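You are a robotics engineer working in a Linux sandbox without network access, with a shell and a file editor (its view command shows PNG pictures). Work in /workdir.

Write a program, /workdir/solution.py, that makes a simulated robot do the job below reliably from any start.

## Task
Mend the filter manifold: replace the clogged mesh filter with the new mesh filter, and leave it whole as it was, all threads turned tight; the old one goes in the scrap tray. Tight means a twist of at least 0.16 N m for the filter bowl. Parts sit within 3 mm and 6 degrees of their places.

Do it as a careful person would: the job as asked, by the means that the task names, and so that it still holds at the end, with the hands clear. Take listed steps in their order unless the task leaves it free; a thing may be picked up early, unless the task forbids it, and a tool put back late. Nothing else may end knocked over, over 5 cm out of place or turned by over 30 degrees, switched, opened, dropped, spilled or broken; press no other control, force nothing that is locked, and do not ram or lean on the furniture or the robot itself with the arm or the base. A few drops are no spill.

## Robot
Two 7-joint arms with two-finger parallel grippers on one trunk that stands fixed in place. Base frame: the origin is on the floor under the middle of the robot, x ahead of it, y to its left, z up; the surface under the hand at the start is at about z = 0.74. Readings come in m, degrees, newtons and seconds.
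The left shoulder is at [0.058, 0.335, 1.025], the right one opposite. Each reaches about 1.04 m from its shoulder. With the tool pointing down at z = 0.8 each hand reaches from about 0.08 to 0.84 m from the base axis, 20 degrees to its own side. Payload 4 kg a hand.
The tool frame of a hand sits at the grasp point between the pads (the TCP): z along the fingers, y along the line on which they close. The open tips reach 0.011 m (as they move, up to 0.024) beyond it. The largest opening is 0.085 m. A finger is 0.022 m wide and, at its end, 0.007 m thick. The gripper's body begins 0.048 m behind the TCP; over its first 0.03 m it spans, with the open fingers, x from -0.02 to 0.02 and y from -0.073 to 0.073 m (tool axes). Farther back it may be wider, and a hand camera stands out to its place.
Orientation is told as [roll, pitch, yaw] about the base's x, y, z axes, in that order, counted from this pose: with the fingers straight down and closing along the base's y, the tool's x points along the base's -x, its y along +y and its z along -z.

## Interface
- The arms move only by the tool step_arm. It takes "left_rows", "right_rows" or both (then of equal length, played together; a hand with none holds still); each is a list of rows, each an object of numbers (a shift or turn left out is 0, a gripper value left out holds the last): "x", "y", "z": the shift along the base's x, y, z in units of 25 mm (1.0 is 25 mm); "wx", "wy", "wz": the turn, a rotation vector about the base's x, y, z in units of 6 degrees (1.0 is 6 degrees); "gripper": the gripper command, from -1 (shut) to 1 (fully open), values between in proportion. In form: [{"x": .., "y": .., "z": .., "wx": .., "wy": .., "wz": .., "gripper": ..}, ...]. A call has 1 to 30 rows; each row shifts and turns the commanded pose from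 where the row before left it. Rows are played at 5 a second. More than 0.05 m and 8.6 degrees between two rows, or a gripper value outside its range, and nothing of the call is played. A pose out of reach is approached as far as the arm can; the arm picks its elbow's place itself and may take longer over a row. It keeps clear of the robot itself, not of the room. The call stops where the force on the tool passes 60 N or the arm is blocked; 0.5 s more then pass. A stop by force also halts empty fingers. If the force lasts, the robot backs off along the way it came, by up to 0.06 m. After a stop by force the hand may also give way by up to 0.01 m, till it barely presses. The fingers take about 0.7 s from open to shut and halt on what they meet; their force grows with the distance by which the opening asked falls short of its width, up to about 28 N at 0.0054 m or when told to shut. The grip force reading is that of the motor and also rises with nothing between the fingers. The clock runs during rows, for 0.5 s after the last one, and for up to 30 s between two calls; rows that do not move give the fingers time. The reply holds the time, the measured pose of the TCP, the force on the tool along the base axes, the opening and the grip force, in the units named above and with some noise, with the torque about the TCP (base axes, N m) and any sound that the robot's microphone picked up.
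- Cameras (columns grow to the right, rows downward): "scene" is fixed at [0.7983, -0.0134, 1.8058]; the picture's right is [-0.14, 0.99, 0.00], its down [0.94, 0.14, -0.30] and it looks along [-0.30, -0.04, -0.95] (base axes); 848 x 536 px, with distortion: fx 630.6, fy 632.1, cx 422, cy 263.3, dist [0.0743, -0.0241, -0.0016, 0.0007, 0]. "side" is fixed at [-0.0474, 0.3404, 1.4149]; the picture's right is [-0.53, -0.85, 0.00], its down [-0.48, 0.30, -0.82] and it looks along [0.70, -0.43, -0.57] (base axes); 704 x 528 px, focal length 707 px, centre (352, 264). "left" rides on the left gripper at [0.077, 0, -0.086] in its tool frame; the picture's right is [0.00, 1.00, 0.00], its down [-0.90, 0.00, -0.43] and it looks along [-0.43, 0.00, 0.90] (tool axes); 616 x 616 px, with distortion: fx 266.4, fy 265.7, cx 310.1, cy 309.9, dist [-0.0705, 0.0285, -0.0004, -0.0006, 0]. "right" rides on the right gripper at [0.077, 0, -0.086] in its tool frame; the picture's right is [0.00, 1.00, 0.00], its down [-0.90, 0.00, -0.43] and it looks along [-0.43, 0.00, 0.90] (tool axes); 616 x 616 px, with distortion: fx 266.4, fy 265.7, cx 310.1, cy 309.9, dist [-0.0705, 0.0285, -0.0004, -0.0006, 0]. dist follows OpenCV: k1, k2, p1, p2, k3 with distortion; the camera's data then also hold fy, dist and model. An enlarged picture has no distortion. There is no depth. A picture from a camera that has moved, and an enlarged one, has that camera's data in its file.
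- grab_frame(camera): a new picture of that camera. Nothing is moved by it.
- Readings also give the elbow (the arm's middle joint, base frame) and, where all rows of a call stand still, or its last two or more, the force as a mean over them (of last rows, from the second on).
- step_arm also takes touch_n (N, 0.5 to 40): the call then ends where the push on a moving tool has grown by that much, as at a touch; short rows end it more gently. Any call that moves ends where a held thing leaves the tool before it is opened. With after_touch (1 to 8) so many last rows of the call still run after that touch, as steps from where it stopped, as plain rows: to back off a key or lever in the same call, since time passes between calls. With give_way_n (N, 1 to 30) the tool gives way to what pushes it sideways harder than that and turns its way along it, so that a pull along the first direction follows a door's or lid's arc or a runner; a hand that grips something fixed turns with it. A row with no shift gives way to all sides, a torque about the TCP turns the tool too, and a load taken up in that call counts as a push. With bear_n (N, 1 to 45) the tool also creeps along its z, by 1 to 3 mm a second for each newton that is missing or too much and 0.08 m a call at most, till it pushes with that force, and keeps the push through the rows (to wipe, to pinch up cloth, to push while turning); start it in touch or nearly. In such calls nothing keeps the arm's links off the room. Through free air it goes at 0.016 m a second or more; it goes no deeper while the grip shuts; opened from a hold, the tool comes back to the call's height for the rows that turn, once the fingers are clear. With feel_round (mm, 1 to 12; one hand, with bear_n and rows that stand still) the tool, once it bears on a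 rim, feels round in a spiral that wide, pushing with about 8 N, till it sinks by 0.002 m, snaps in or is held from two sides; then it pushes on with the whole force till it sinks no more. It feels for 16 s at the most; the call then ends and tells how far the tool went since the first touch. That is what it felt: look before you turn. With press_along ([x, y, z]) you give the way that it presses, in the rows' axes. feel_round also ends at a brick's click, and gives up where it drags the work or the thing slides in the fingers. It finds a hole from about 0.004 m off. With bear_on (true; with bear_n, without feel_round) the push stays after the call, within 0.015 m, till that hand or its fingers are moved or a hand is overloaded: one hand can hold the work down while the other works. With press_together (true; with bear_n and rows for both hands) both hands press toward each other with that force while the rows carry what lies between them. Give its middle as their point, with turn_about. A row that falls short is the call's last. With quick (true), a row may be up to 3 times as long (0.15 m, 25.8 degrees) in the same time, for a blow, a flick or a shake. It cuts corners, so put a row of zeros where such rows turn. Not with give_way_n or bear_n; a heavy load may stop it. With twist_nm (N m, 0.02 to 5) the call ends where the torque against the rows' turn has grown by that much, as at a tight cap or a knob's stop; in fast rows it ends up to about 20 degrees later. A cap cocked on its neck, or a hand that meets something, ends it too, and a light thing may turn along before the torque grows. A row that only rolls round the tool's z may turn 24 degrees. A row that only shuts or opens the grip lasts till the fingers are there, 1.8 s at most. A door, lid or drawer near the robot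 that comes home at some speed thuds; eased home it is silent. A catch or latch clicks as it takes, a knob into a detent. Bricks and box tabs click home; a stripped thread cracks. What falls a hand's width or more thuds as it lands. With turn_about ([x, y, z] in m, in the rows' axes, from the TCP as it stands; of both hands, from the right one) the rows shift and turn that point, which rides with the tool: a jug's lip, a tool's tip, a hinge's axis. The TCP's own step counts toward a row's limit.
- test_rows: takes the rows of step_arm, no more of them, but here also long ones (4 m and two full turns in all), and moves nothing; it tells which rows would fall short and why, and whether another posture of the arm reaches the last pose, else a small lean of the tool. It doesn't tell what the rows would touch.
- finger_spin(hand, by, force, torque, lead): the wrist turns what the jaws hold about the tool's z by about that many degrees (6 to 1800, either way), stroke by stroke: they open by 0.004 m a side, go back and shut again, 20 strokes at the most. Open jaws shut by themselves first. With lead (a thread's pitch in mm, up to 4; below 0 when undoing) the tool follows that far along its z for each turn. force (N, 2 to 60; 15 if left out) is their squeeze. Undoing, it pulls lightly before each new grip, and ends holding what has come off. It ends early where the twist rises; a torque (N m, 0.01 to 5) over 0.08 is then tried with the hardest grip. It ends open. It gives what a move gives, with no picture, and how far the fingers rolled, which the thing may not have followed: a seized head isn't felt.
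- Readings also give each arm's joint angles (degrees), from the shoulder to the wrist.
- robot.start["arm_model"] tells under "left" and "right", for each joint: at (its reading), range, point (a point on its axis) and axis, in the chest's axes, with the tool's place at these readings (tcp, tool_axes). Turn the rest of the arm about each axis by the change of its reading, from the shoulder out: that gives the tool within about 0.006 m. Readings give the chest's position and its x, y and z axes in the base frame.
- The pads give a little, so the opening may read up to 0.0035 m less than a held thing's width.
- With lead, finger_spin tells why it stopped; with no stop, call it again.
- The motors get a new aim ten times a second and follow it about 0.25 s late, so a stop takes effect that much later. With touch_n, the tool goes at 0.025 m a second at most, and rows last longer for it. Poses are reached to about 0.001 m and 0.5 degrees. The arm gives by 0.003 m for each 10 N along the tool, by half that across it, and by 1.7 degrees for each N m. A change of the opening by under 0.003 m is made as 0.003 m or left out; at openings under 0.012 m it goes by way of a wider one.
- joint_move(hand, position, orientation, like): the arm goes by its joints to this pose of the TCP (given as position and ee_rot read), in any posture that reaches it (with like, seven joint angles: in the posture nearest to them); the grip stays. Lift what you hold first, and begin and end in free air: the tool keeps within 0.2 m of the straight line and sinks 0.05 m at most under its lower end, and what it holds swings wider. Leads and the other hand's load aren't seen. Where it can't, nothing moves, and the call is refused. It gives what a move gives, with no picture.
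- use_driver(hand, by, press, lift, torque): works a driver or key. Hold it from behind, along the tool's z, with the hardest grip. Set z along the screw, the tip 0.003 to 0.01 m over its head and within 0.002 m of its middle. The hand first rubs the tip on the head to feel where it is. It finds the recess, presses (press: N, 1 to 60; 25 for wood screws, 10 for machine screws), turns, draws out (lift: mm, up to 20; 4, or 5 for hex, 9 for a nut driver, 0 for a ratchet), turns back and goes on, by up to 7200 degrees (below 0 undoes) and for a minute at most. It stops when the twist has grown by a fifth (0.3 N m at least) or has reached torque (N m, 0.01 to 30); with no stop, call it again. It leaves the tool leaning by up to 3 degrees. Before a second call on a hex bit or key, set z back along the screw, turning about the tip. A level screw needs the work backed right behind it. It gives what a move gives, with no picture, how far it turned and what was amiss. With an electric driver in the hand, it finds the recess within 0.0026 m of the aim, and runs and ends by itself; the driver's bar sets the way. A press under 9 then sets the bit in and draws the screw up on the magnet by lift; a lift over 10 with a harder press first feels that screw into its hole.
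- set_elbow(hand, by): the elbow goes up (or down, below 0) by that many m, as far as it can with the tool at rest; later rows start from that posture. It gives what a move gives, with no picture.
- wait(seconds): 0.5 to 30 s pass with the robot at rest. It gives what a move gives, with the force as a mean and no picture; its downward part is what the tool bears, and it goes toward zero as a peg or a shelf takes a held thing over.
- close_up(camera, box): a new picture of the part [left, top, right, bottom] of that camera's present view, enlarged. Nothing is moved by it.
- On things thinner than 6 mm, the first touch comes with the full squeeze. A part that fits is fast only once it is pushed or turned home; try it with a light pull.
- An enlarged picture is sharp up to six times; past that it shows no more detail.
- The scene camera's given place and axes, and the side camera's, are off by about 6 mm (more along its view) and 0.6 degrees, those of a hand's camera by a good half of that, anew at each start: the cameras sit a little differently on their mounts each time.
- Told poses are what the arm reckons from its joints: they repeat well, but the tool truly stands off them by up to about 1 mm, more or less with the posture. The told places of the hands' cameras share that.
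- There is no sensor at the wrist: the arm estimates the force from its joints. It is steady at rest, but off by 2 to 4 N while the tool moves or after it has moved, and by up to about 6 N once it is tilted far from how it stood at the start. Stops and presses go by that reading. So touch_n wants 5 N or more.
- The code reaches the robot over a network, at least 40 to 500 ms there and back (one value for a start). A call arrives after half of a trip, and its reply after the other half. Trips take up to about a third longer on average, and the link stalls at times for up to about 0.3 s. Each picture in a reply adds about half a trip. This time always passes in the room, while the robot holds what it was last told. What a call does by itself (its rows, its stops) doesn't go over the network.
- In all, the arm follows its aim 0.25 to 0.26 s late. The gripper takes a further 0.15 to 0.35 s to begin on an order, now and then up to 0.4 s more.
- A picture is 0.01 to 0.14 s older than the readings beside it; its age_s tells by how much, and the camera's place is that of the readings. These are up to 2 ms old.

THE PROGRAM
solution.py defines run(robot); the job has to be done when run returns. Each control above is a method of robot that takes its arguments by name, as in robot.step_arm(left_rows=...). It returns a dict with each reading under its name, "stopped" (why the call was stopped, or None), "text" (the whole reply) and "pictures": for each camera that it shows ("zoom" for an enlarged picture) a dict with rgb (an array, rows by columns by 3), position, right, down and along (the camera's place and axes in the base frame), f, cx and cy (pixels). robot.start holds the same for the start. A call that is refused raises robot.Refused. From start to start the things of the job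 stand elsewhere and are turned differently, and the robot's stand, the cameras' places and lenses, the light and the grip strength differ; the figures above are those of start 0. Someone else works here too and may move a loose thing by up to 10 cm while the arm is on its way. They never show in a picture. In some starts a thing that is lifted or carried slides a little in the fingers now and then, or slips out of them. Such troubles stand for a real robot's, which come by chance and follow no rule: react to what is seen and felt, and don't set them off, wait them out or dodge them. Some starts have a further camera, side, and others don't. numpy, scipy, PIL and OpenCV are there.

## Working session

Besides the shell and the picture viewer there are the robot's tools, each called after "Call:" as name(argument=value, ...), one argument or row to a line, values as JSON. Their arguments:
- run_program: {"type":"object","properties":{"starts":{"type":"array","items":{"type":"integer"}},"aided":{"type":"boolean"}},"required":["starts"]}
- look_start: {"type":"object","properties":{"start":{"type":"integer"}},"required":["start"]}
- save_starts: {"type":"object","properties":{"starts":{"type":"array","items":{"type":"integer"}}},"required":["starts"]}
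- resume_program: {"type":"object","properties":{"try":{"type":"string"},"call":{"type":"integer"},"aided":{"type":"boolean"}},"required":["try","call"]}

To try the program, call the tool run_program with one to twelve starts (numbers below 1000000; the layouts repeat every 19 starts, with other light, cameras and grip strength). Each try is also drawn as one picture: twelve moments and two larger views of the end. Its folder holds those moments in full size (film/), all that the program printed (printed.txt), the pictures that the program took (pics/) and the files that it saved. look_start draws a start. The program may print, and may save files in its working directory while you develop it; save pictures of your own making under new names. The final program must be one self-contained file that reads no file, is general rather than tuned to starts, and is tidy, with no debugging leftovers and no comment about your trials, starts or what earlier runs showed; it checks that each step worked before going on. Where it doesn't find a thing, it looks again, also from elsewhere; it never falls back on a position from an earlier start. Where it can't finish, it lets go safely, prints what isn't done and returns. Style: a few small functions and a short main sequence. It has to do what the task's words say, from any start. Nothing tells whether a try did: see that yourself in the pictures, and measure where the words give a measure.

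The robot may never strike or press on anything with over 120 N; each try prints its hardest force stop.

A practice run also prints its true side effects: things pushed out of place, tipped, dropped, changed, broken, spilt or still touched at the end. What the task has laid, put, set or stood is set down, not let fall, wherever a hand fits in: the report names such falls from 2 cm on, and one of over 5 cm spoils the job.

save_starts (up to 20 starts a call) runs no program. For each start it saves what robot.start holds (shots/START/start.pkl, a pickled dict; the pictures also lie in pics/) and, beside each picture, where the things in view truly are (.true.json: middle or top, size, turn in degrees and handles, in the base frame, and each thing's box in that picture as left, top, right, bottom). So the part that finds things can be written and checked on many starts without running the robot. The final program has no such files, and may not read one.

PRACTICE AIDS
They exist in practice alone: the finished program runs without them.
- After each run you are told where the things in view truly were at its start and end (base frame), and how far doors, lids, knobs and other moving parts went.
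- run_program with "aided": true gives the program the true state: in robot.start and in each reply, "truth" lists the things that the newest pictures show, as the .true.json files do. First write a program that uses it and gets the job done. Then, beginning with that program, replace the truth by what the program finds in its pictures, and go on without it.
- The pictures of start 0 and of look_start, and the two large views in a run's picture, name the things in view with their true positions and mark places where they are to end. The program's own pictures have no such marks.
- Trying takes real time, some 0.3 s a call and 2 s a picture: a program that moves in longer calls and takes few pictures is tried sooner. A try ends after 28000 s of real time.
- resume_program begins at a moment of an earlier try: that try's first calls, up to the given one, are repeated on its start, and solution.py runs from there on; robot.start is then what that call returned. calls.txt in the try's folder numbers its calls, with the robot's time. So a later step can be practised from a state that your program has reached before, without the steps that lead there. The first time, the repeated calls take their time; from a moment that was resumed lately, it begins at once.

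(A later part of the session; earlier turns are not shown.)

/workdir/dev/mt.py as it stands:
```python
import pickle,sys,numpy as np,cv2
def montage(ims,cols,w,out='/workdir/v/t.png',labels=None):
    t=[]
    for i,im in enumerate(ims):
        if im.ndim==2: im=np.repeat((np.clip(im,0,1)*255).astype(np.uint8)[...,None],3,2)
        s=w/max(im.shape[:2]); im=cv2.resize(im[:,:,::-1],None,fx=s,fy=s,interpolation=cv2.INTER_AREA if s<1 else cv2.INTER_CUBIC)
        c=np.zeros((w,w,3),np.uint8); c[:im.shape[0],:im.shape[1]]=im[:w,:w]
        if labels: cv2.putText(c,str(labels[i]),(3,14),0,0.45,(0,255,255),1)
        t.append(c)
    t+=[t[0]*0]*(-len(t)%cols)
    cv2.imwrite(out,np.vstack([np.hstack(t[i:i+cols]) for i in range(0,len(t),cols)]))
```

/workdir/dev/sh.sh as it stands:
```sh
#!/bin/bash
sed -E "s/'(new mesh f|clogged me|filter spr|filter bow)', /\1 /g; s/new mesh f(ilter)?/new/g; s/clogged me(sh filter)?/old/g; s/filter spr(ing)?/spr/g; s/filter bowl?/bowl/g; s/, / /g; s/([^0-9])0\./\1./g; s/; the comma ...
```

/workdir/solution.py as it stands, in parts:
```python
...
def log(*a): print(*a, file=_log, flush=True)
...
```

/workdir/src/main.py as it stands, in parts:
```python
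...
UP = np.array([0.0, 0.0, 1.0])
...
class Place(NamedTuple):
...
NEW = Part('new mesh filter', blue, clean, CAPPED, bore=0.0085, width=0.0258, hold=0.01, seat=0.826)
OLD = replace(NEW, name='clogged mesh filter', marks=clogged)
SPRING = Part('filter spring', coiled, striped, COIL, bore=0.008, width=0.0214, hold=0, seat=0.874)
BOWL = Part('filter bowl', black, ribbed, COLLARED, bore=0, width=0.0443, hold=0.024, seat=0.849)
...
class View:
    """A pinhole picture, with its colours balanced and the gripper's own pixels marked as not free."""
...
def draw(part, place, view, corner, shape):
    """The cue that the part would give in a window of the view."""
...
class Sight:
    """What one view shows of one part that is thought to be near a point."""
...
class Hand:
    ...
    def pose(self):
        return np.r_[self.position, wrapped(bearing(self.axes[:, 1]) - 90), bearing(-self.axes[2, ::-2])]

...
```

```bash
cd /workdir && cut -c1-230 runs/010_start0/log.txt | sed -E 's/; the commanded pose[^[]*//; s/the force on the tool changed by as much as was asked/TOUCH/; s/ \(right hand\)//; s/ -> None//; s/, / /g'
```

```text
 0/6 go_home  [.3601 .4801 1.120 50 .1] gap 0.0851 F[-0.5 0.4 0.0] j[-44 4 -18 90 1 87 156] cpu 0.0
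 8/13 go_home  [.3596 -.4801 1.120 -50 -.2] gap 0.0851 F[1.1 2.3 1.5] j[-34 3 -7 90 0 87 157] cpu 0.0
 28/70 calibrate  [-0.1 -2.4  1.8] [-0.18 -0.01 -0.12] cpu 1.9
  32/76 travel [.5 -.05 1.010 -12 .] [.5006 -.0499 1.010 -12 .3] gap 0.0851 F[0.0 0.6 0.5] j[0 56 -87 70 57 99 97] cpu 0.0
  35/87 travel [.5719 -.0343 .9717 -15 .] [.5723 -.0345 .9715 -14 -.] gap 0.0851 F[-0.9 -0.1 0.0] j[5 62 -82 57 62 99 104] cpu 0.1
  42/104 travel [.5719 -.0343 .9717 -105 .] [.5721 -.0335 .9735 -105 -.] gap 0.0851 F[-0.3 1.2 -0.1] j[6 57 -69 56 51 93 18] cpu 0.1
  46/115 travel [.5719 -.0343 .9717 -195 .] [.5719 -.0351 .9719 165 -.1] gap 0.0851 F[0.1 0.3 0.2] j[10 51 -52 57 38 87 -66] cpu 0.0
  51/128 travel [.5719 -.0343 .9717 -285 .] [.5718 -.0341 .9727 75 -.2] gap 0.0851 F[-0.9 0.0 0.4] j[16 46 -34 57 24 83 -149] cpu 0.1
      recognise #9 P([.5756 -.0378 .8416]|[-.02 .07 1.000]) belief 0.89 [(0.82 1.0) (0.82 1.0) (0.9 1.0) (0.88 1.0)] err [ 0.6 -2.8  0.6] tilt 4/0 yaw 110/-90.0
 52/143 find bowl [.4822 -.05 .74]  cpu 10.5
  70/168 travel [.6 -.05 1.010 -17 .] [.6002 -.0501 1.010 -18 -.2] gap 0.0851 F[0.2 1.2 1.3] j[8 60 -78 45 60 104 110] cpu 0.1
  74/179 travel [.6441 -.0882 .908 -22 .] [.6444 -.0887 .9072 -22 .1] gap 0.0851 F[0.4 1.3 1.3] j[1 68 -76 51 64 94 107] cpu 0.0
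  79/189 travel [.6441 -.0882 .933 -112 .] [.6443 -.0881 .9338 -112 .2] gap 0.0851 F[-0.1 -2.1 1.1] j[4 62 -65 48 53 92 22] cpu 0.0
  84/204 travel [.6441 -.0882 .908 -202 .] [.6441 -.0882 .908 158 .] gap 0.0851 F[0.1 0.0 0.3] j[5 59 -52 51 43 85 -65] cpu 0.0
  88/217 travel [.6441 -.0882 .933 -292 .] [.6446 -.0884 .9335 68 -.2] gap 0.0851 F[1.0 0.7 1.1] j[10 54 -35 48 28 84 -148] cpu 0.1
      recognise #14 P([.6434 -.0886 .7797]|[. . 1.000]) belief 0.87 [(0.84 1.0) (0.85 1.0) (0.89 1.0) (0.85 1.0)] err [-0.6  0.4  1.7] tilt 0/0 yaw 83/151.0
 90/225 find new [.5756 -.0378 .]  cpu 3.5
90/225 survey  tray ([.5937 .1951 .],89.73,[.0625 .0698]) bare 269 cpu 16.1
 96/237 travel [.5756 -.0378 .944 -300 .] [.575 -.0381 .945 60 .3] gap 0.0851 F[-1.8 1.2 -0.1] j[14 48 -36 60 26 79 -165] cpu 0.1
 101/248 lower [.5756 -.0378 .8646 -300 .] -> True [.5745 -.0391 .8651 60 .1] gap 0.0644 F[1.2 1.3 2.0] j[15 51 -31 68 25 68 -166] cpu 0.0
 174/448 let_go   cpu 0.0
174/448 unscrew   cpu 0.4
174/451 choose bowl set aside -> (right,([.5756 -.0378 .8801 345 .],0.0683,[.4256 -.1278 .74],345,0))  cpu 3.0
 179/461 travel [.5756 -.0378 .944 345 .] [.5753 -.0374 .9434 -15 -.1] gap 0.0851 F[-0.1 -0.5 -0.3] j[5 58 -68 60 52 90 107] cpu 0.1
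 180/465 glance bowl #15 match 0.82 marks 1.00 err [ 0.6 -2.8  0. ] tilt 0/0 yaw 0/-29.0 cpu 0.2
 186/476 lower [.5756 -.0378 .8801 345 .] -> True [.5753 -.0376 .8799 -15 .3] gap 0.0683 F[0.4 -0.6 1.5] j[4 62 -65 66 54 82 103] cpu 0.0
188/481 pick bowl ([.5756 -.0378 .8801 345 .],0.0683,[.4256 -.1278 .74],345,0) gap 0.0437 cpu 0.3
 193/499 travel [.4258 -.1278 .8449 345 .4] [.4266 -.1281 .8447 -15 .3] gap 0.0437 F[-1.0 0.7 -2.0] j[-12 52 -69 107 55 63 85] cpu 0.1
 194/506 check_grip  #16 P([.0003 -.0001 .0346]|[. -. -1.000]) match 0.97 err [ 0.6 -0.2 -0.6] tilt 1/1 yaw 147/-30.0 cpu 0.3
 196/512 travel [.426 -.1278 .8476 345 -.208] [.4262 -.1278 .8476 -15 .1] gap 0.0437 F[0.7 0.5 -2.4] j[-12 51 -70 107 55 63 86] cpu 0.1
      STOP step_arm stopped in row 7: TOUCH[.4265 -.1276 .8266] [1.2 -0.8 -1.6] 0.4
 198/518 lower [.426 -.1278 .8276 345 -.208] -> True [.4265 -.1276 .8266 -15 -.1] gap 0.0437 F[1.2 -0.8 -1.6] j[-11 54 -68 108 58 62 84] cpu 0.0
 203/533 glance bowl #17 match 0.90 marks 1.00 err [ 0.2  0.9 -0.1] tilt 0/0 yaw 0/-30.0 cpu 0.2
203/533 set_down [.4256 -.1278 .74] 345 0  cpu 0.8
203/535 choose spring set aside -> (right,([.5756 -.0378 .8906 345 .],0.0454,[.4256 -.0078 .74],345,0))  cpu 2.1
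 207/543 travel [.5756 -.0378 .926 345 .] [.5751 -.0377 .9264 -15 -.2] gap 0.0851 F[-1.5 1.4 0.7] j[5 59 -66 61 52 87 106] cpu 0.1
 208/548 glance spring #18 match 0.52 marks 0.66 err [ 1.6 -2.8  0. ] tilt 0/0 yaw 0/-90.0 cpu 0.2
 213/557 lower [.5756 -.0378 .8906 345 .] -> True [.5764 -.0379 .8908 -15 -.4] gap 0.0451 F[-1.1 1.2 1.9] j[4 62 -66 65 54 83 104] cpu 0.0
214/564 pick spring ([.5756 -.0378 .8906 345 .],0.0454,[.4256 -.0078 .74],345,0) gap 0.0213 cpu 0.4
 219/578 travel [.4265 -.008 .7869 345 -.1] [.4272 -.0084 .7873 -15 -.3] gap 0.0213 F[1.3 1.6 0.8] j[8 61 -62 95 60 63 77] cpu 0.1
 220/584 check_grip  #19 P([.0005 -. .0202]|[-.01 -. -1.000]) match 0.95 err [ 2.6 -1.3 -4.1] tilt 1/0 yaw -2/-90.0 cpu 0.4
 222/590 travel [.4259 -.0078 .7902 345 .5649] [.4261 -.0073 .7903 -15 .7] gap 0.0213 F[-0.8 2.0 1.4] j[8 60 -62 96 60 62 76] cpu 0.1
      STOP step_arm stopped in row 7: TOUCH[.4252 -.0076 .7664] [-0.4 -0.3 3.5] 0.34
 224/596 lower [.4259 -.0078 .7702 345 .5649] -> True [.4252 -.0076 .7664 -15 .6] gap 0.0213 F[-0.4 -0.3 3.5] j[8 62 -61 97 63 61 74] cpu 0.0
 229/610 glance spring #20 match 0.67 marks 1.00 err [ 0.6  1.  -0.1] tilt 0/0 yaw 0/-90.0 cpu 0.2
229/610 set_down [.4256 -.0078 .74] 345 0  cpu 0.9
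 232/616 travel [.5601 .1863 .937 15 10] [.5608 .1861 .937 15 10] gap 0.0851 F[-0.8 0.2 1.8] j[37 67 -63 29 64 91 132] cpu 0.1
233/620 find_tray   cpu 0.2
233/623 choose clogged in the scrap tray -> (right,([.5742 -.0374 .8443 345 10],0.0498,[.5946 .1695 .743],345,0))  cpu 2.4
 238/631 travel [.5742 -.0374 .9076 345 10] [.5739 -.0376 .9079 -15 10] gap 0.0851 F[1.5 0.9 0.6] j[5 56 -65 74 60 78 96] cpu 0.1
 239/637 glance clogged #22 match 0.48 marks 1.00 err [ 0.6 -1.8  0. ] tilt 0/0 yaw -37/-90.0 cpu 0.1
 244/648 lower [.5742 -.0374 .8443 345 10] -> True [.5741 -.0373 .8439 -15 10] gap 0.0504 F[-0.4 0.5 1.7] j[5 60 -61 78 63 71 92] cpu 0.0
246/653 pick clogged ([.5742 -.0374 .8443 345 10],0.0498,[.5946 .1695 .743],345,0) gap 0.0255 cpu 0.3
 252/676 travel [.5927 .17 .8161 345 10] [.5925 .1697 .8146 -15 10] gap 0.0255 F[-0.3 0.0 0.6] j[37 76 -56 29 63 84 104] cpu 0.1
 253/681 check_grip  #23 P([-.0003 . .022]|[-.18 -. -.98]) match 0.69 err [ 3.4 -0.3 -4.1] tilt 1/0 yaw -26/-90.0 cpu 0.3
 255/687 travel [.5905 .1706 .8196 345 10] [.5902 .1712 .8202 -15 10] gap 0.0255 F[0.2 1.7 0.1] j[37 76 -55 29 63 85 103] cpu 0.1
      STOP step_arm stopped in row 6: TOUCH[.5908 .1712 .8001] [-0.4 0.2 2.9] 0.39
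 257/693 lower [.5905 .1706 .8026 345 10] -> True [.5908 .1712 .8001 -15 10] gap 0.0255 F[-0.4 0.2 2.9] j[37 76 -55 31 63 82 102] cpu 0.0
 262/705 glance clogged #24 match 0.85 marks 0.90 err [ 0.2  0.4 -1.1] tilt 0/0 yaw 0/-90.0 cpu 0.2
262/705 set_down [.5946 .1695 .743] 345 0  cpu 0.9
 265/710 travel [.5609 .1858 .937 15 10] [.561 .1856 .9375 15 10] gap 0.0851 F[-0.3 1.9 -1.2] j[37 66 -61 31 61 90 132] cpu 0.1
266/715 find_tray   cpu 0.3
266/716 choose new on the manifold -> (right,([.6434 -.0886 .7981 . .],0.0498,[.5756 -.0378 .788],345,0))  cpu 1.3
 270/724 travel [.6434 -.0886 .888 . .] [.6429 -.0879 .888 .0998 -.1] gap 0.0851 F[0.4 2.6 2.8] j[2 65 -64 53 54 87 132] cpu 0.1
 271/728 glance new #26 match 0.91 marks 1.00 err [-0.8  1.1  1.7] tilt 0/0 yaw 0/151.0 cpu 0.1
 277/741 lower [.6432 -.0879 .7981 . .] -> True [.643 -.0879 .7972 . -.] gap 0.0504 F[-0.2 0.9 0.4] j[1 70 -60 59 57 77 129] cpu 0.0
279/744 pick new ([.6434 -.0886 .7981 . .],0.0498,[.5756 -.0378 .788],345,0) gap 0.0262 cpu 0.4
 282/755 travel [.5755 -.0377 .954 345 .] [.5758 -.0379 .9543 -15 .] gap 0.0262 F[0.0 1.3 0.8] j[6 56 -64 59 48 89 109] cpu 0.1
 283/761 check_grip  #27 P([-.0011 -.0003 .0201]|[. -. -1.000]) match 0.93 err [-0.1 -0.1 -0.8] tilt 0/0 yaw -137/136.0 cpu 0.1
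 285/766 travel [.5746 -.0372 .9561 345 -.0907] [.5747 -.0379 .9562 -15 .1] gap 0.0262 F[0.1 1.6 0.1] j[6 56 -64 59 48 89 109] cpu 0.1
      STOP step_arm stopped in row 10: TOUCH[.5741 -.0365 .9191] [0.6 2.3 0.1] 0.15
      STOP step_arm stopped in row 18: TOUCH[.5743 -.035 .8457] [-0.4 3.7 2.3] 0.23
 292/787 lower [.5746 -.0372 .8461 345 -.0907] -> True [.5743 -.035 .8457 -15 -.3] gap 0.0262 F[-0.4 3.7 2.3] j[6 62 -59 68 51 76 105] cpu 0.0
 297/801 glance new #28 match 0.41 marks 1.00 err [ 0.6 -2.8  0. ] tilt 0/0 yaw 0/134.0 cpu 0.1
297/801 set_down [.5756 -.0378 .788] 345 0  cpu 0.5
297/802 choose spring on the manifold -> (right,([.4226 -.006 .7665 345 .],0.0454,[.5756 -.0378 .864],345,0))  cpu 1.1
 299/807 travel [.4226 -.006 .888 345 .] [.4227 -.0065 .8877 -15 .2] gap 0.0851 F[-0.7 0.7 1.0] j[8 49 -62 91 46 69 86] cpu 0.1
 300/811 glance spring #29 match 0.66 marks 1.00 err [ 0.6  1.1 -0.2] tilt 0/0 yaw 0/-90.0 cpu 0.3
 309/827 lower [.4226 -.0059 .7664 345 .] -> True [.4219 -.006 .7653 -15 .2] gap 0.0451 F[-0.7 1.6 2.2] j[11 59 -54 97 57 55 78] cpu 0.0
310/830 pick spring ([.4226 -.006 .7665 345 .],0.0454,[.5756 -.0378 .864],345,0) gap 0.0213 cpu 0.5
 313/843 travel [.575 -.0376 .9236 345 .2] [.5749 -.0375 .9235 -15 -.1] gap 0.0213 F[-1.0 1.5 1.8] j[6 57 -61 62 47 84 108] cpu 0.1
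 314/850 check_grip  #30 P([-.0006 .0003 .0158]|[-. -. -1.000]) match 0.88 err [-0.2  0.3 -0.2] tilt 0/1 yaw -43/-90.0 cpu 0.3
 316/853 travel [.5749 -.0379 .9238 345 .1907] [.575 -.0378 .9236 -15 .7] gap 0.0213 F[-1.2 2.5 0.6] j[6 56 -61 63 48 84 108] cpu 0.1
      STOP step_arm stopped in row 9: TOUCH[.5753 -.0387 .8895] [0.4 0.9 2.6] 0.36
 318/861 lower [.5749 -.0379 .8898 345 .1907] -> True [.5753 -.0387 .8895 -15 -.] gap 0.0213 F[0.4 0.9 2.6] j[5 59 -60 65 48 80 107] cpu 0.0
 323/874 glance spring #31 match 0.72 marks 1.00 err [-0.4  1.2  0. ] tilt 0/0 yaw 0/-90.0 cpu 0.3
323/874 set_down [.5756 -.0378 .864] 345 0  cpu 0.9
323/875 choose bowl on the manifold -> (right,([.4252 -.1271 .824 345 .],0.0683,[.5756 -.0378 .796],345,0))  cpu 1.2
 328/883 travel [.4252 -.1271 .888 345 .] [.4255 -.1264 .8884 -15 .] gap 0.0847 F[-0.1 1.5 2.5] j[-12 44 -66 104 45 64 94] cpu 0.1
 329/889 glance bowl #32 match 0.89 marks 1.00 err [ 0.5  0.9 -0.3] tilt 0/0 yaw 0/-30.0 cpu 0.3
 335/901 lower [.4255 -.1271 .8238 345 .] -> True [.4258 -.1267 .8239 -15 .1] gap 0.0689 F[0.1 0.3 2.4] j[-8 49 -60 108 52 56 88] cpu 0.0
337/905 pick bowl ([.4252 -.1271 .824 345 .],0.0683,[.5756 -.0378 .796],345,0) gap 0.0437 cpu 0.5
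 341/920 travel [.5759 -.0379 .9882 345 .2] [.5769 -.0384 .9887 -15 .2] gap 0.0430 F[1.2 2.5 -1.1] j[8 53 -61 54 44 92 112] cpu 0.1
 342/926 check_grip  #33 P([.0036 -. .0526]|[-.16 . -.99]) match 0.89 err [-2.4  0.3 -1. ] tilt 9/0 yaw -14/-30.0 cpu 0.4
 346/939 travel [.571 -.0365 1.010 345 9] [.572 -.0355 1.009 -15 9] gap 0.0430 F[-1.2 3.0 -0.8] j[8 48 -61 62 49 88 106] cpu 0.1
      STOP step_arm stopped in row 10: TOUCH[.5715 -.0358 .9712] [0.1 1.8 -1.1] 0.23
      STOP step_arm stopped in row 3: TOUCH[.571 -.0357 .9708] [0.3 1.4 0.3] 0.13
 350/953 lower [.571 -.0365 .9015 345 9] -> False [.571 -.0357 .9708 -15 9] gap 0.0430 F[0.3 1.4 0.3] j[7 49 -60 67 50 82 104] cpu 0.0
350/953 set_down [.5756 -.0378 .796] 345 0 -> EXC the filter bowl met something on its way down  cpu 0.8
   356/973 travel [.421 -.1265 .8655 345 9] [.4207 -.1265 .8663 -15 9] gap 0.0430 F[-0.3 3.0 0.6] j[-6 39 -60 113 54 54 82] cpu 0.1
   356/978 check_grip  #34 P([.0019 .0002 .0517]|[-.03 -. -1.000]) match 0.98 err [-0.1  1.  -0.4] tilt 7/7 yaw 167/-30.0 cpu 0.3
   358/983 travel [.4259 -.128 .8648 345 1.694] [.4266 -.1276 .865 -15 1.800] gap 0.0430 F[-1.5 1.8 -1.1] j[-9 44 -62 107 48 59 91] cpu 0.1
      STOP step_arm stopped in row 7: TOUCH[.4259 -.1287 .8449] [-1.0 -0.2 -1.0] 0.17
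   360/988 lower [.4259 -.128 .8448 345 1.694] -> True [.4259 -.1287 .8449 -15 1.700] gap 0.0437 F[-1.0 -0.2 -1.0] j[-9 45 -60 109 50 56 90] cpu 0.0
   364/1001 glance bowl #35 match 0.93 marks 1.00 err [-0.3  0.7 -0.1] tilt 0/0 yaw 0/-30.0 cpu 0.3
  364/1001 set_down [.4256 -.1278 .74] 345 0  cpu 0.9
 367/1007 let_go   cpu 2.8
  369/1010 travel [.4257 -.1283 .9229 -16 .] [.4262 -.1277 .9233 -15 -.1] gap 0.0851 F[0.0 0.8 1.1] j[-13 40 -67 101 40 67 98] cpu 0.1
  374/1023 travel [.4257 -.1283 .9229 -106 .] [.425 -.1288 .9228 -106 .1] gap 0.0851 F[0.2 0.0 1.0] j[-1 29 -43 102 23 58 24] cpu 0.1
  379/1034 travel [.4257 -.1283 .9229 -196 .] [.4251 -.1284 .923 164 -.2] gap 0.0851 F[-1.1 0.9 2.7] j[14 24 -20 102 10 56 -54] cpu 0.1
  384/1045 travel [.4257 -.1283 .9229 -286 .] [.4258 -.1284 .9233 74 .1] gap 0.0851 F[-0.5 1.8 -0.4] j[30 22 2 103 -1 55 -134] cpu 0.1
      recognise #39 P([.4257 -.1301 .793]|[-.01 .03 1.000]) belief 0.90 [(0.84 1.0) (0.84 1.0) (0.91 1.0) (0.9 1.0)] err [-0.3 -1.1  0. ] tilt 2/0 yaw 102/-30.0
 385/1058 find bowl [.571 -.0357 .9708] P([.4257 -.1283 .7929]|[. . 1.000]) P([.5756 -.0378 .849]|[. . 1.000])  cpu 9.0
  402/1092 travel [.5327 -.0262 .9962 -15 20] [.5326 -.0268 .9964 -15 20] gap 0.0851 F[-2.0 0.0 2.1] j[11 40 -56 80 53 76 92] cpu 0.2
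  408/1106 travel [.5815 -.016 1.002 -105 10] [.5818 -.0163 1.002 -105 10] gap 0.0851 F[-0.6 0.7 2.6] j[25 56 -38 31 36 106 32] cpu 0.1
  413/1117 travel [.5974 -.0437 1.002 -195 10] [.5974 -.0431 1.003 165 10] gap 0.0851 F[0.8 0.6 1.3] j[17 56 -33 31 19 104 -50] cpu 0.1
  418/1130 travel [.564 -.0807 .9962 -285 20] [.5633 -.0803 .9968 75 20] gap 0.0851 F[-0.1 1.1 2.0] j[3 31 -23 80 -5 59 -125] cpu 0.1
      recognise #43 P([.5773 -.0371 .8728]|[-.03 .01 1.000]) belief 0.76 [(0.77 1.0) (0.69 1.0) (0.69 1.0) (0.74 1.0)] err [-0.7  0.9 -1.2] tilt 2/0 yaw 161/-90.0
 419/1139 find spring [.5756 -.0378 .] P([.5756 -.0378 .874]|[. . 1.000])  cpu 6.5
419/1139 recover bowl  cpu 18.4
419/1140 choose bowl on the manifold -> (right,([.4257 -.1301 .8241 75 .],0.0683,[.5756 -.0378 .796],75,0))  cpu 1.0
 427/1154 travel [.4257 -.1301 .8881 75 .] [.4261 -.1304 .8887 75 .4] gap 0.0851 F[-0.5 -0.4 2.9] j[17 26 -16 106 9 49 -142] cpu 0.1
 428/1158 glance bowl #44 match 0.76 marks 1.00 err [-1.1 -0.8  0.1] tilt 0/0 yaw 0/-30.0 cpu 0.3
 434/1171 lower [.4249 -.1298 .8242 75 .] -> True [.4249 -.1292 .8229 75 .1] gap 0.0679 F[-1.3 0.9 1.2] j[19 33 -14 110 12 38 -144] cpu 0.0
436/1175 pick bowl ([.4257 -.1301 .8241 75 .],0.0683,[.5756 -.0378 .796],75,0) gap 0.0437 cpu 0.5
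 440/1189 travel [.5757 -.0376 .9858 75 -.2] [.5758 -.0373 .986 75 .3] gap 0.0437 F[-0.3 1.1 -0.5] j[24 43 -13 56 9 82 -140] cpu 0.1
 441/1194 check_grip  #45 P([-.0014 -.0001 .0311]|[.01 -. -1.000]) match 0.96 err [ 0.1  0.1 -1.2] tilt 1/0 yaw -100/-31.0 cpu 0.3
 442/1198 travel [.5753 -.0386 .9869 75 -.8535] [.576 -.0386 .9867 75 -.8] gap 0.0437 F[-0.6 0.0 -1.4] j[24 43 -13 55 10 83 -140] cpu 0.1
      STOP step_arm stopped in row 23: TOUCH[.576 -.0388 .8872] [-1.3 2.1 0.4] 0.38
      STOP step_arm stopped in row 3: TOUCH[.5755 -.0389 .887] [0.6 0.2 1.2] 0.31
 449/1220 lower [.5753 -.0386 .8801 75 -.8535] -> False [.5755 -.0389 .887 75 -.7] gap 0.0437 F[0.6 0.2 1.2] j[24 47 -13 66 10 69 -141] cpu 0.0
449/1220 set_down [.5756 -.0378 .796] 75 0 -> EXC the filter bowl met something on its way down  cpu 0.5
   458/1253 travel [.4253 -.1286 .8441 75 -.8535] [.4259 -.1284 .8442 75 -.7] gap 0.0437 F[0.8 0.5 0.8] j[20 31 -13 108 11 43 -144] cpu 0.1
   459/1260 check_grip  #46 P([-.0018 -.0003 .0318]|[-.03 . -1.000]) match 0.96 err [ 0.4  0.  -1.9] tilt 2/0 yaw 77/-30.0 cpu 0.4
   460/1264 travel [.4246 -.1304 .8448 75 1.772] [.4249 -.1312 .8453 75 1.500] gap 0.0437 F[-1.1 2.6 0.0] j[17 30 -14 110 10 40 -142] cpu 0.1
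      STOP step_arm stopped in row 7: TOUCH[.4241 -.1305 .8228] [-1.2 1.7 -0.3] 0.15
   462/1270 lower [.4246 -.1304 .8248 75 1.772] -> True [.4241 -.1305 .8228 75 1.700] gap 0.0437 F[-1.2 1.7 -0.3] j[18 33 -13 111 10 36 -142] cpu 0.0
   467/1281 glance bowl #47 match 0.86 marks 1.00 err [-0.5 -0.4  0.4] tilt 0/0 yaw 0/-30.0 cpu 0.2
  467/1281 set_down [.4256 -.1278 .74] 75 0  cpu 0.8
 470/1286 let_go   cpu 5.3
  479/1306 travel [.4235 -.1294 .9234 -16 .] [.4233 -.1293 .9239 -16 .2] gap 0.0851 F[-1.3 0.3 1.8] j[-17 52 -85 102 54 79 84] cpu 0.1
  484/1318 travel [.4235 -.1294 .9234 -106 .] [.424 -.1293 .9238 -106 .2] gap 0.0851 F[-0.3 -0.2 1.1] j[-12 38 -64 101 37 66 10] cpu 0.1
  488/1328 travel [.4235 -.1294 .9234 -196 .] [.4237 -.1288 .9236 164 -.1] gap 0.0851 F[-0.3 0.7 0.8] j[1 28 -40 102 21 58 -65] cpu 0.1
  493/1339 travel [.4235 -.1294 .9234 -286 .] [.4237 -.1295 .9239 74 -.2] gap 0.0851 F[-0.7 1.6 1.2] j[17 23 -16 103 8 55 -142] cpu 0.1
      recognise #51 P([.4241 -.1297 .7931]|[-.01 .03 1.000]) belief 0.90 [(0.84 1.0) (0.87 1.0) (0.92 1.0) (0.83 1.0)] err [ 0.1 -0.7  0.1] tilt 2/0 yaw 106/-30.0
 494/1352 find bowl [.5755 -.0389 .887] P([.4235 -.1294 .7934]|[. . 1.000]) P([.5756 -.0378 .849]|[. . 1.000])  cpu 9.1
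  512/1386 travel [.5327 -.0262 .9962 -15 20] [.5332 -.0263 .9963 -15 20] gap 0.0851 F[-1.0 3.0 0.0] j[6 47 -72 80 65 85 86] cpu 0.2
  518/1400 travel [.5815 -.016 1.002 -105 10] [.5817 -.0167 1.002 -105 10] gap 0.0851 F[-1.2 1.1 0.0] j[23 59 -55 32 50 109 28] cpu 0.1
  522/1412 travel [.5974 -.0437 1.002 -195 10] [.5979 -.0441 1.002 165 10] gap 0.0851 F[-0.3 0.2 1.2] j[14 58 -51 31 34 106 -55] cpu 0.1
  527/1425 travel [.564 -.0807 .9962 -285 20] [.5635 -.081 .9968 75 20] gap 0.0851 F[-0.5 1.0 1.7] j[-8 36 -44 80 10 59 -137] cpu 0.1
      recognise #55 P([.5772 -.0372 .8729]|[-.03 .01 1.000]) belief 0.76 [(0.78 1.0) (0.71 1.0) (0.71 1.0) (0.75 1.0)] err [-0.8  0.8 -1.1] tilt 2/0 yaw 160/-90.0
 528/1435 find spring [.5756 -.0378 .] P([.5756 -.0378 .874]|[. . 1.000])  cpu 7.4
528/1435 recover bowl  cpu 21.7
528/1439 choose bowl on the manifold -> (right,([.4241 -.1297 .8242 75 .],0.0683,[.5756 -.0378 .796],75,0))  cpu 3.5
 540/1459 travel [.4241 -.1297 .8881 75 .] [.4243 -.1296 .8883 75 -.2] gap 0.0851 F[-0.8 1.0 3.8] j[4 30 -36 105 22 52 -155] cpu 0.1
 541/1465 glance bowl #56 match 0.74 marks 1.00 err [-0.5 -0.7  0.2] tilt 0/0 yaw 0/-30.0 cpu 0.4
 547/1477 lower [.4235 -.1297 .8243 75 .] -> True [.4234 -.1293 .8235 75 .1] gap 0.0679 F[-1.3 1.6 2.0] j[8 36 -30 110 27 41 -159] cpu 0.0
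548/1483 pick bowl ([.4241 -.1297 .8242 75 .],0.0683,[.5756 -.0378 .796],75,0) gap 0.0437 cpu 0.6
 553/1498 travel [.5757 -.0374 .9871 75 .2] [.5763 -.0373 .9875 75 .1] gap 0.0437 F[0.6 1.2 0.7] j[16 46 -32 55 22 85 -147] cpu 0.1
 554/1504 check_grip  #57 P([-.0001 -. .0368]|[-.01 -. -1.000]) match 0.96 err [-0.6 -1.  -0.1] tilt 0/0 yaw 75/-30.0 cpu 0.7
 556/1512 travel [.5755 -.0381 .9926 75 .3867] [.5756 -.0382 .9926 75 .6] gap 0.0437 F[-1.4 1.5 -1.9] j[16 45 -32 55 22 85 -147] cpu 0.1
      STOP step_arm stopped in row 22: TOUCH[.5758 -.0378 .8919] [-1.0 1.3 0.9] -0.09
      STOP step_arm stopped in row 3: TOUCH[.5742 -.0367 .886] [-0.5 3.0 -0.4] 0.16
 563/1533 lower [.5755 -.0381 .8858 75 .3867] -> True [.5742 -.0367 .886 75 .6] gap 0.0437 F[-0.5 3.0 -0.4] j[15 49 -30 67 24 69 -150] cpu 0.0
 568/1547 glance bowl #58 match 0.79 marks 1.00 err [ 0.6 -2.8  0. ] tilt 0/0 yaw 0/-30.0 cpu 0.2
568/1547 set_down [.5756 -.0378 .796] 75 0  cpu 1.2
 578/1569 travel [.5756 -.0378 .944 -.1343 .] [.5757 -.0384 .9442 -.3 -.3] gap 0.0851 F[0.1 0.9 0.2] j[4 64 -82 59 64 97 117] cpu 0.7
 583/1580 lower [.5756 -.0378 .872 -.1343 .] -> True [.5752 -.0382 .8724 -.3 .2] gap 0.0640 F[-0.5 2.3 2.7] j[2 69 -80 67 67 89 113] cpu 0.0
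      STOP finger_spin the twist at the wrist rose to the torque asked for 234.0 3 [.5748 -.0337 .8644] [-0.1 0.2 1.6] 0.2
      STOP finger_spin the twist at the wrist rose to the torque asked for 1.0 2 [.5747 -.0335 .8645] [-0.1 2.1 1.5] 0.15
 681/1843 let_go   cpu 0.1
  689/1858 travel [.5756 -.0378 .9716 -15 .] [.5751 -.0374 .9719 -15 -.3] gap 0.0851 F[-2.2 2.3 1.8] j[15 47 -36 56 25 83 121] cpu 0.2
  694/1871 travel [.5756 -.0378 .9716 -105 .] [.5753 -.0382 .9725 -105 .2] gap 0.0851 F[-0.3 0.6 2.8] j[23 43 -16 58 11 80 39] cpu 0.1
  699/1881 travel [.5756 -.0378 .9716 -195 .] [.5759 -.038 .9712 165 .1] gap 0.0851 F[-1.8 1.4 0.5] j[31 42 4 58 -3 80 -43] cpu 0.1
  704/1892 travel [.5756 -.0378 .9716 -285 .] [.5754 -.0375 .9707 75 -.3] gap 0.0851 F[-0.3 1.1 1.0] j[40 43 24 58 -16 82 -125] cpu 0.1
      recognise #62 P([.575 -.0367 .8412]|[-.01 .05 1.000]) belief 0.89 [(0.88 1.0) (0.86 1.0) (0.9 1.0) (0.85 1.0)] err [ 0.  -1.7  0.2] tilt 3/0 yaw 105/-29.0
 705/1902 find bowl [.5756 -.0378 .] P([.5756 -.0378 .8416]|[. . 1.000])  cpu 7.9
705/1902 tighten  -> True dz -0.0004 cpu 9.1
714/1919 let_go   cpu 0.1
```

View /workdir/runs/010_start0/film.png

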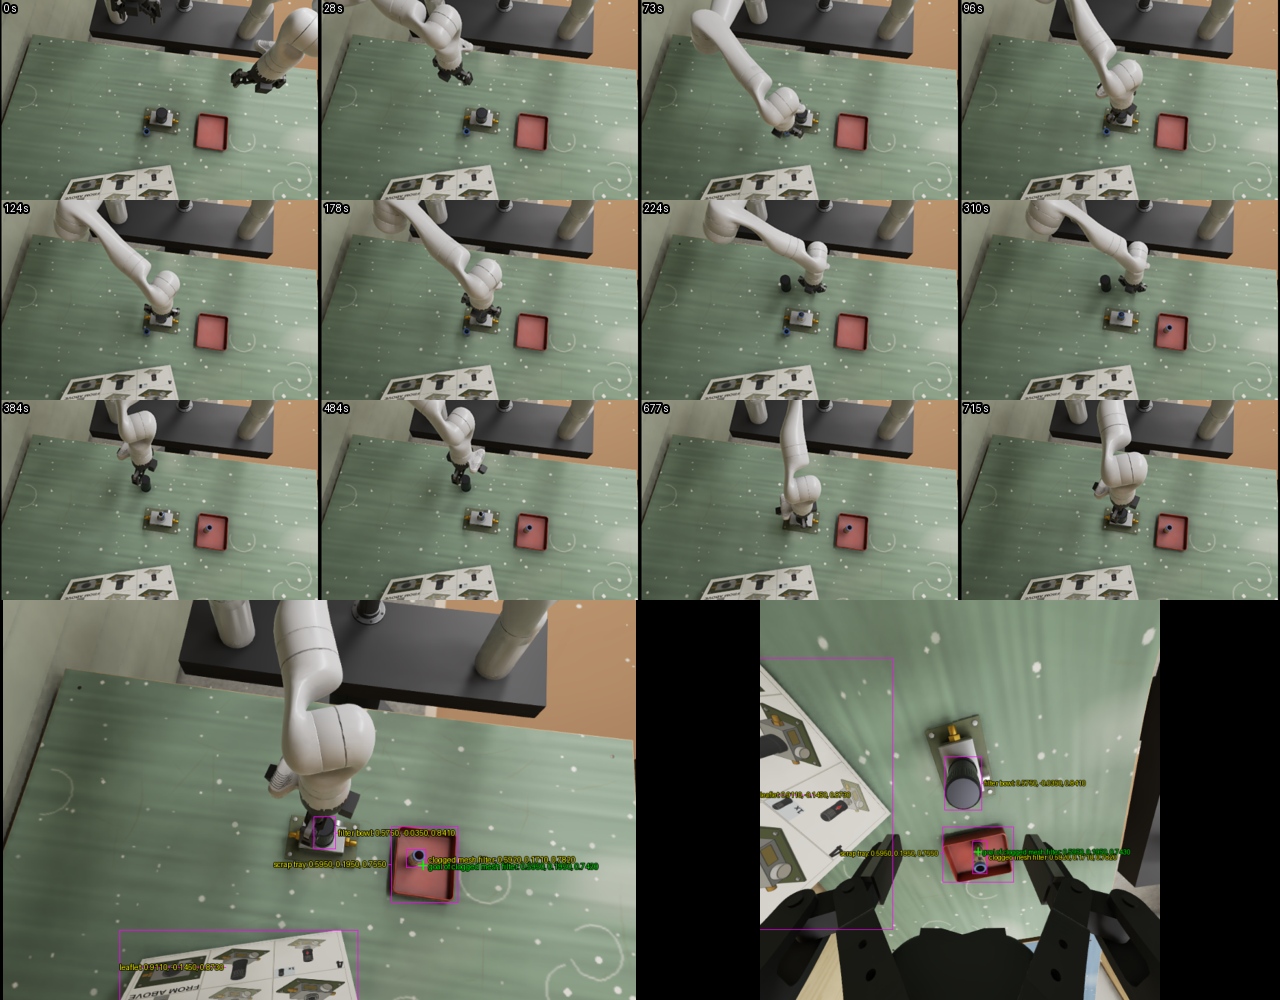

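```bash
cd /workdir && cat > dev/lg.sh <<'E'
#!/bin/bash
# usage: lg.sh pattern run...
p=$1; shift
for r in "$@"; do echo "== $r"; grep -E "$p" runs/$r/log.txt | sed -E 's/; the commanded pose[^[]*/ /; s/the force on the tool changed by as much as was asked/TOUCH/; s/ \(right hand\)//; s/ -> None//; s/, / /g; s/ cpu [0-9.]+//; s/step_arm stopped in row//; s/ +/ /g; s/ yaw -?[0-9]+\/-?[0-9.]+$//; s/^ ([0-9]+)\/[0-9]+/\1/' | cut -c1-${W:-200}; done
E
chmod +x dev/lg.sh; dev/lg.sh 'recog|check_grip|glance|STOP|calib|EXC' 010_start3 010_start6 010_start11
cat > dev/sh.py <<'E'
import sys,time,pickle,glob; sys.path.insert(0,'src'); sys.path.insert(0,'dev')
from main import *
import main
from mt import montage
PARTS={p.name:p for p in (NEW,OLD,SPRING,BOWL)}
def load(run): return pickle.load(open(f'runs/{run}/shots.pkl','rb'))
def raw(s): return cv2.imdecode(s['jpg'],1)
def view(s): return View(s['origin'],s['axes'],s['focal'],s['middle'],(raw(s)*s['balance']).astype(np.float32),cv2.imdecode(s['free'],0).astype(np.float32))
def true(s,part):
    t=s['truth'].get(part.name)
    return t and (np.array(t['centre']),t['tilt'],t['yaw'])
def overlay(s,part,place,im=None,col=(255,0,0)):
    im=raw(s).copy() if im is None else im; v=view(s)
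    d=draw(part,place,v,np.zeros(2),im.shape[:2])
    im[cv2.morphologyEx(d,cv2.MORPH_GRADIENT,np.ones((2,2)))>0.1]=col
    im[cv2.morphologyEx(v.free,cv2.MORPH_GRADIENT,np.ones((2,2)))>0.1]=(255,255,0)
    return im
if __name__=='__main__':
    ims=[];lab=[]
    for a in sys.argv[3:]:
        run,ids=a.split(':'); D=load(run)['shots']
        for i in map(int,ids.split(',')):
            s=D[i]; lab.append(f'{run} #{i} {s["caller"]}')
            if 'part' in s:
                p=PARTS[s['part']]; t=true(s,p)
                ims+=[overlay(s,p,Place(t[0],UP)) if t and t[1]<20 else raw(s),Sight(p,view(s),s['args'][0]).cue]; lab.append('')
            else: ims.append(raw(s))
    montage(ims,int(sys.argv[1]),int(sys.argv[2]),labels=lab)
E
python dev/sh.py 6 300 010_start0:6,7,8,9,33,34,19,23,30,45,31,18
```

```text
== 010_start3
32 calibrate [ 0.8 -1.9 -6.7] [-0.02 -0.3 -0.21]
 recognise #9 P([.6747 -.0363 .8409]|[. .02 1.000]) belief 0.90 [(0.9 1.0) (0.87 1.0) (0.87 1.0) (0.9 1.0)] err [-0.3 -1.3 -0.1] tilt 1/0
 recognise #14 P([.7033 .0965 .7785]|[-. -.01 1.000]) belief 0.88 [(0.89 1.0) (0.84 1.0) (0.88 1.0) (0.87 1.0)] err [0.3 0.5 0.5] tilt 1/0
192 glance bowl #15 match 0.88 marks 1.00 err [-0.3 -1.3 0. ] tilt 0/0
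206 check_grip #16 P([.0036 -.0001 .0326]|[-.14 -. -.99]) match 0.98 err [ 0.8 -1. -1.4] tilt 2/1
 STOP 7: TOUCH [.5228 -.0956 .8251] [-2.3 0.3 -3.2] 0.25
214 glance bowl #17 match 0.93 marks 1.00 err [ 0.6 0.6 -0.4] tilt 0/0
221 glance spring #18 match 0.61 marks 1.00 err [-0.3 -1.3 0. ] tilt 0/0
233 check_grip #19 P([-.0017 . .0181]|[-.01 -. -1.000]) match 0.93 err [-0.3 -1. -1.7] tilt 0/1
 STOP 7: TOUCH [.5836 -.1847 .7667] [-2.3 -0.3 -1.0] 0.17
243 glance spring #20 match 0.74 marks 1.00 err [ 0.9 -0.6 -0.1] tilt 0/0
257 glance clogged #22 match 0.55 marks 1.00 err [-0.3 -1.3 0. ] tilt 0/0
272 check_grip #23 P([.0023 .0001 .0206]|[-.34 . -.94]) match 0.75 err [ 1.8 0.1 -0.5] tilt 0/0
 STOP 6: TOUCH [.6659 .1941 .8013] [-3.3 1.9 1.5] 0.33
282 glance clogged #24 match 0.79 marks 1.00 err [ 0.9 0.5 -1.1] tilt 0/0
291 glance new #26 match 0.91 marks 1.00 err [0.3 0.6 0.4] tilt 0/0
304 check_grip #27 P([.0017 -.0003 .0204]|[-.34 . -.94]) match 0.88 err [ 0.7 -0.7 -0.8] tilt 1/0
 STOP 25: TOUCH [.6697 -.0354 .8455] [-1.2 0.3 0.1] 0.28
316 glance new #28 match 0.56 marks 1.00 err [ 0.7 -1.3 0. ] tilt 0/0
322 glance spring #29 match 0.73 marks 1.00 err [ 0.4 0.2 -0.1] tilt 0/0
336 check_grip #30 P([.001 .0004 .0164]|[-.02 . -1.000]) match 0.86 err [-1. 0.2 1.3] tilt 1/0
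 STOP 10: TOUCH [.6751 -.0365 .8917] [-2.5 -0.5 0.0] 0.21
345 glance spring #31 match 0.71 marks 1.00 err [-1.3 -0.3 0. ] tilt 0/0
351 glance bowl #32 match 0.93 marks 1.00 err [ 1.2 0.4 -0.6] tilt 0/0
363 check_grip #33 P([.004 . .0314]|[-.17 -. -.99]) match 0.96 err [ 0. -0.2 -1.2] tilt 1/0
 STOP 25: TOUCH [.6738 -.0347 .8802] [-2.1 1.2 -1.5] 0.42
376 glance bowl #34 match 0.87 marks 1.00 err [-0.3 -1.3 0. ] tilt 0/0
 STOP finger_spin the twist at the wrist rose to the torque asked for 222.0 3 [.6752 -.0352 .8648] [-2.3 0.6 0.0] 0.07
 STOP finger_spin the twist at the wrist rose to the torque asked for 1.0 2 [.6753 -.0355 .8647] [-0.9 0.0 -0.9] 0.22
 recognise #38 P([.6746 -.036 .841]|[. .02 1.000]) belief 0.90 [(0.91 1.0) (0.88 1.0) (0.88 1.0) (0.89 1.0)] err [-0.4 -1. 0. ] tilt 1/0
== 010_start6
32 calibrate [-2. -1.6 1.9] [-0.18 -0.17 -0.02]
 recognise #9 P([.624 -.0354 .8402]|[-.01 .04 1.000]) belief 0.90 [(0.89 1.0) (0.87 1.0) (0.91 1.0) (0.78 1.0)] err [-1. -0.4 -0.8] tilt 2/0
 recognise #15 P([.8108 -.2887 .7785]|[-.01 -.01 1.000]) belief 0.87 [(0.82 1.0) (0.8 1.0) (0.85 1.0) (0.9 1.0)] err [-1.2 1.3 0.5] tilt 1/0
191 glance bowl #16 match 0.87 marks 1.00 err [-1. -0.4 0. ] tilt 0/0
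206 check_grip #17 P([-.001 .0001 .0345]|[.04 . -1.000]) match 0.97 err [-0.4 -0.1 -1.6] tilt 3/2
 STOP 7: TOUCH [.4739 -.0951 .826] [0.8 -0.1 -0.2] 0.09
217 glance bowl #18 match 0.93 marks 1.00 err [-1.3 0.6 -0.3] tilt 0/0
223 glance spring #19 match 0.66 marks 1.00 err [-1. 0.6 0. ] tilt 0/0
235 check_grip #20 P([-.0015 -.0002 .0182]|[. . -1.000]) match 0.95 err [-0.9 0.1 -2.2] tilt 0/0
 STOP 7: TOUCH [.534 -.1835 .7664] [1.3 -2.2 0.8] 0.12
245 glance spring #21 match 0.75 marks 1.00 err [-0.8 0.6 -0.1] tilt 0/0
258 glance clogged #23 match 0.60 marks 1.00 err [-1. 0.6 0. ] tilt 0/0
273 check_grip #24 P([-. . .0199]|[-.14 . -.99]) match 0.62 err [ 1.6 1. -2.9] tilt 2/1
 STOP 6: TOUCH [.6165 .171 .7987] [0.3 -1.7 0.5] 0.02
284 glance clogged #25 match 0.79 marks 1.00 err [-1. 1.2 -1.2] tilt 0/0
294 glance new #27 match 0.90 marks 1.00 err [-1.1 1.8 0.3] tilt 0/0
308 check_grip #28 P([.0031 .0002 .0212]|[-.34 -. -.94]) match 0.85 err [ 0.1 0.6 -2. ] tilt 0/0
 STOP 25: TOUCH [.6204 -.034 .8453] [0.8 0.0 2.0] 0.0
321 glance new #29 match 0.54 marks 1.00 err [-1. -0.4 0. ] tilt 0/0
326 glance spring #30 match 0.74 marks 1.00 err [-1.4 1.7 -0.2] tilt 0/0
341 check_grip #31 P([.0009 -.0003 .0135]|[-.02 . -1.000]) match 0.80 err [-1.8 0.7 0.9] tilt 1/0
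 STOP 9: TOUCH [.625 -.0353 .8888] [0.0 -0.7 1.9] 0.12
351 glance spring #32 match 0.69 marks 1.00 err [-3. 0.6 0. ] tilt 0/0
357 glance bowl #33 match 0.91 marks 1.00 err [-1.1 0.5 -0.7] tilt 0/0
371 check_grip #34 P([.0007 -.0001 .0337]|[-.27 . -.96]) match 0.91 err [-1.7 2.2 -3.7] tilt 16/0
 STOP 7: TOUCH [.6177 -.0289 .968] [2.5 -2.3 -0.6] -0.09
 STOP 20: TOUCH [.6177 -.0296 .8864] [1.5 -1.3 -2.5] 0.02
385 glance bowl #35 match 0.88 marks 1.00 err [-1. -0.4 0. ] tilt 0/0
 STOP finger_spin the twist at the wrist rose to the torque asked for 233.0 3 [.6244 -.034 .864] [3.3 -1.1 0.3] 0.03
 STOP finger_spin the twist at the wrist rose to the torque asked for 0.0 2 [.6244 -.0339 .864] [1.0 -0.6 0.1] -0.04
 recognise #39 P([.6242 -.0361 .8404]|[-.01 .05 1.000]) belief 0.89 [(0.89 1.0) (0.87 1.0) (0.9 1.0) (0.85 1.0)] err [-0.8 -1.1 -0.6] tilt 3/0
== 010_start11
36 calibrate [-1.3 3.4 8.1] [ 0.02 -0.02 0.25]
 recognise #9 P([.5761 -.1384 .8404]|[-.04 .08 1.000]) belief 0.88 [(0.81 1.0) (0.83 1.0) (0.88 1.0) (0.88 1.0)] err [ 1.1 -3.4 -0.6] tilt 5/0
 recognise #14 P([.6477 -.1512 .7783]|[. . 1.000]) belief 0.87 [(0.86 1.0) (0.84 1.0) (0.88 1.0) (0.84 1.0)] err [-0.3 -0.2 0.3] tilt 0/0
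178 glance bowl #15 match 0.78 marks 1.00 err [ 1.1 -3.4 0. ] tilt 0/0
191 check_grip #16 P([.001 .0002 .038]|[. -. -1.000]) match 0.96 err [ 2. -1.3 -3.9] tilt 0/1
 STOP 7: TOUCH [.4273 -.1993 .8278] [-0.2 -0.1 -1.7] 0.0
200 glance bowl #17 match 0.88 marks 1.00 err [ 0.4 0.7 -0.5] tilt 0/0
208 glance spring #18 match 0.49 marks 0.68 err [ 1.1 -2.4 0. ] tilt 0/0
219 check_grip #19 P([-.0003 . .0214]|[.02 . -1.000]) match 0.91 err [ 1.8 -1.8 -4.4] tilt 1/0
 STOP 7: TOUCH [.4262 -.0789 .7665] [-1.3 1.0 0.9] 0.0
228 glance spring #20 match 0.64 marks 1.00 err [-0.2 -0. -0.1] tilt 0/0
236 glance clogged #22 match 0.44 marks 0.67 err [ 1.1 -3.4 0. ] tilt 0/0
250 check_grip #23 P([.0012 . .0222]|[.02 -. -1.000]) match 0.85 err [ 1. -0.9 -3.2] tilt 0/0
 STOP 6: TOUCH [.5959 .0932 .8007] [-0.1 0.2 0.6] 0.07
259 glance clogged #24 match 0.85 marks 0.33 err [ 0.5 -0.1 -1. ] tilt 0/0
267 glance new #26 match 0.91 marks 1.00 err [-0.2 0.4 0.3] tilt 0/0
280 check_grip #27 P([-.0001 .0008 .0199]|[.01 . -1.000]) match 0.93 err [ 0.8 -0.2 -1.8] tilt 0/0
 STOP 25: TOUCH [.5754 -.1363 .8443] [-1.2 2.2 1.3] -0.02
291 glance new #28 match 0.46 marks 1.00 err [ 1.1 -2.4 0. ] tilt 0/0
298 glance spring #29 match 0.65 marks 1.00 err [ 0. -0.4 -0.2] tilt 0/0
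312 check_grip #30 P([-. .0001 .0184]|[-.03 -. -1.000]) match 0.85 err [ 0.1 0.6 -2.6] tilt 2/0
 STOP 10: TOUCH [.5752 -.1382 .8899] [-0.9 0.4 0.2] 0.07
322 glance spring #31 match 0.75 marks 1.00 err [0.1 0.6 0. ] tilt 0/0
326 glance bowl #32 match 0.85 marks 1.00 err [ 0.5 0.5 -0.9] tilt 0/0
338 check_grip #33 P([-.0003 .0003 .0326]|[-.02 . -1.000]) match 0.95 err [ 0.8 -0.5 -1.9] tilt 2/0
 STOP 24: TOUCH [.5757 -.1378 .8871] [0.0 0.0 -1.1] 0.0
350 glance bowl #34 match 0.81 marks 1.00 err [ 1.1 -3.4 0. ] tilt 0/0
 STOP finger_spin the twist at the wrist rose to the torque asked for 243.0 3 [.575 -.1344 .8646] [-0.2 1.1 0.4] 0.06
 STOP finger_spin the twist at the wrist rose to the torque asked for 0.0 2 [.575 -.135 .8645] [-0.4 -0.5 0.7] 0.06
 recognise #38 P([.5752 -.1367 .8399]|[-.02 .04 1.000]) belief 0.86 [(0.79 1.0) (0.86 1.0) (0.86 1.0) (0.79 1.0)] err [ 0.2 -1.7 -1.1] tilt 2/0
```

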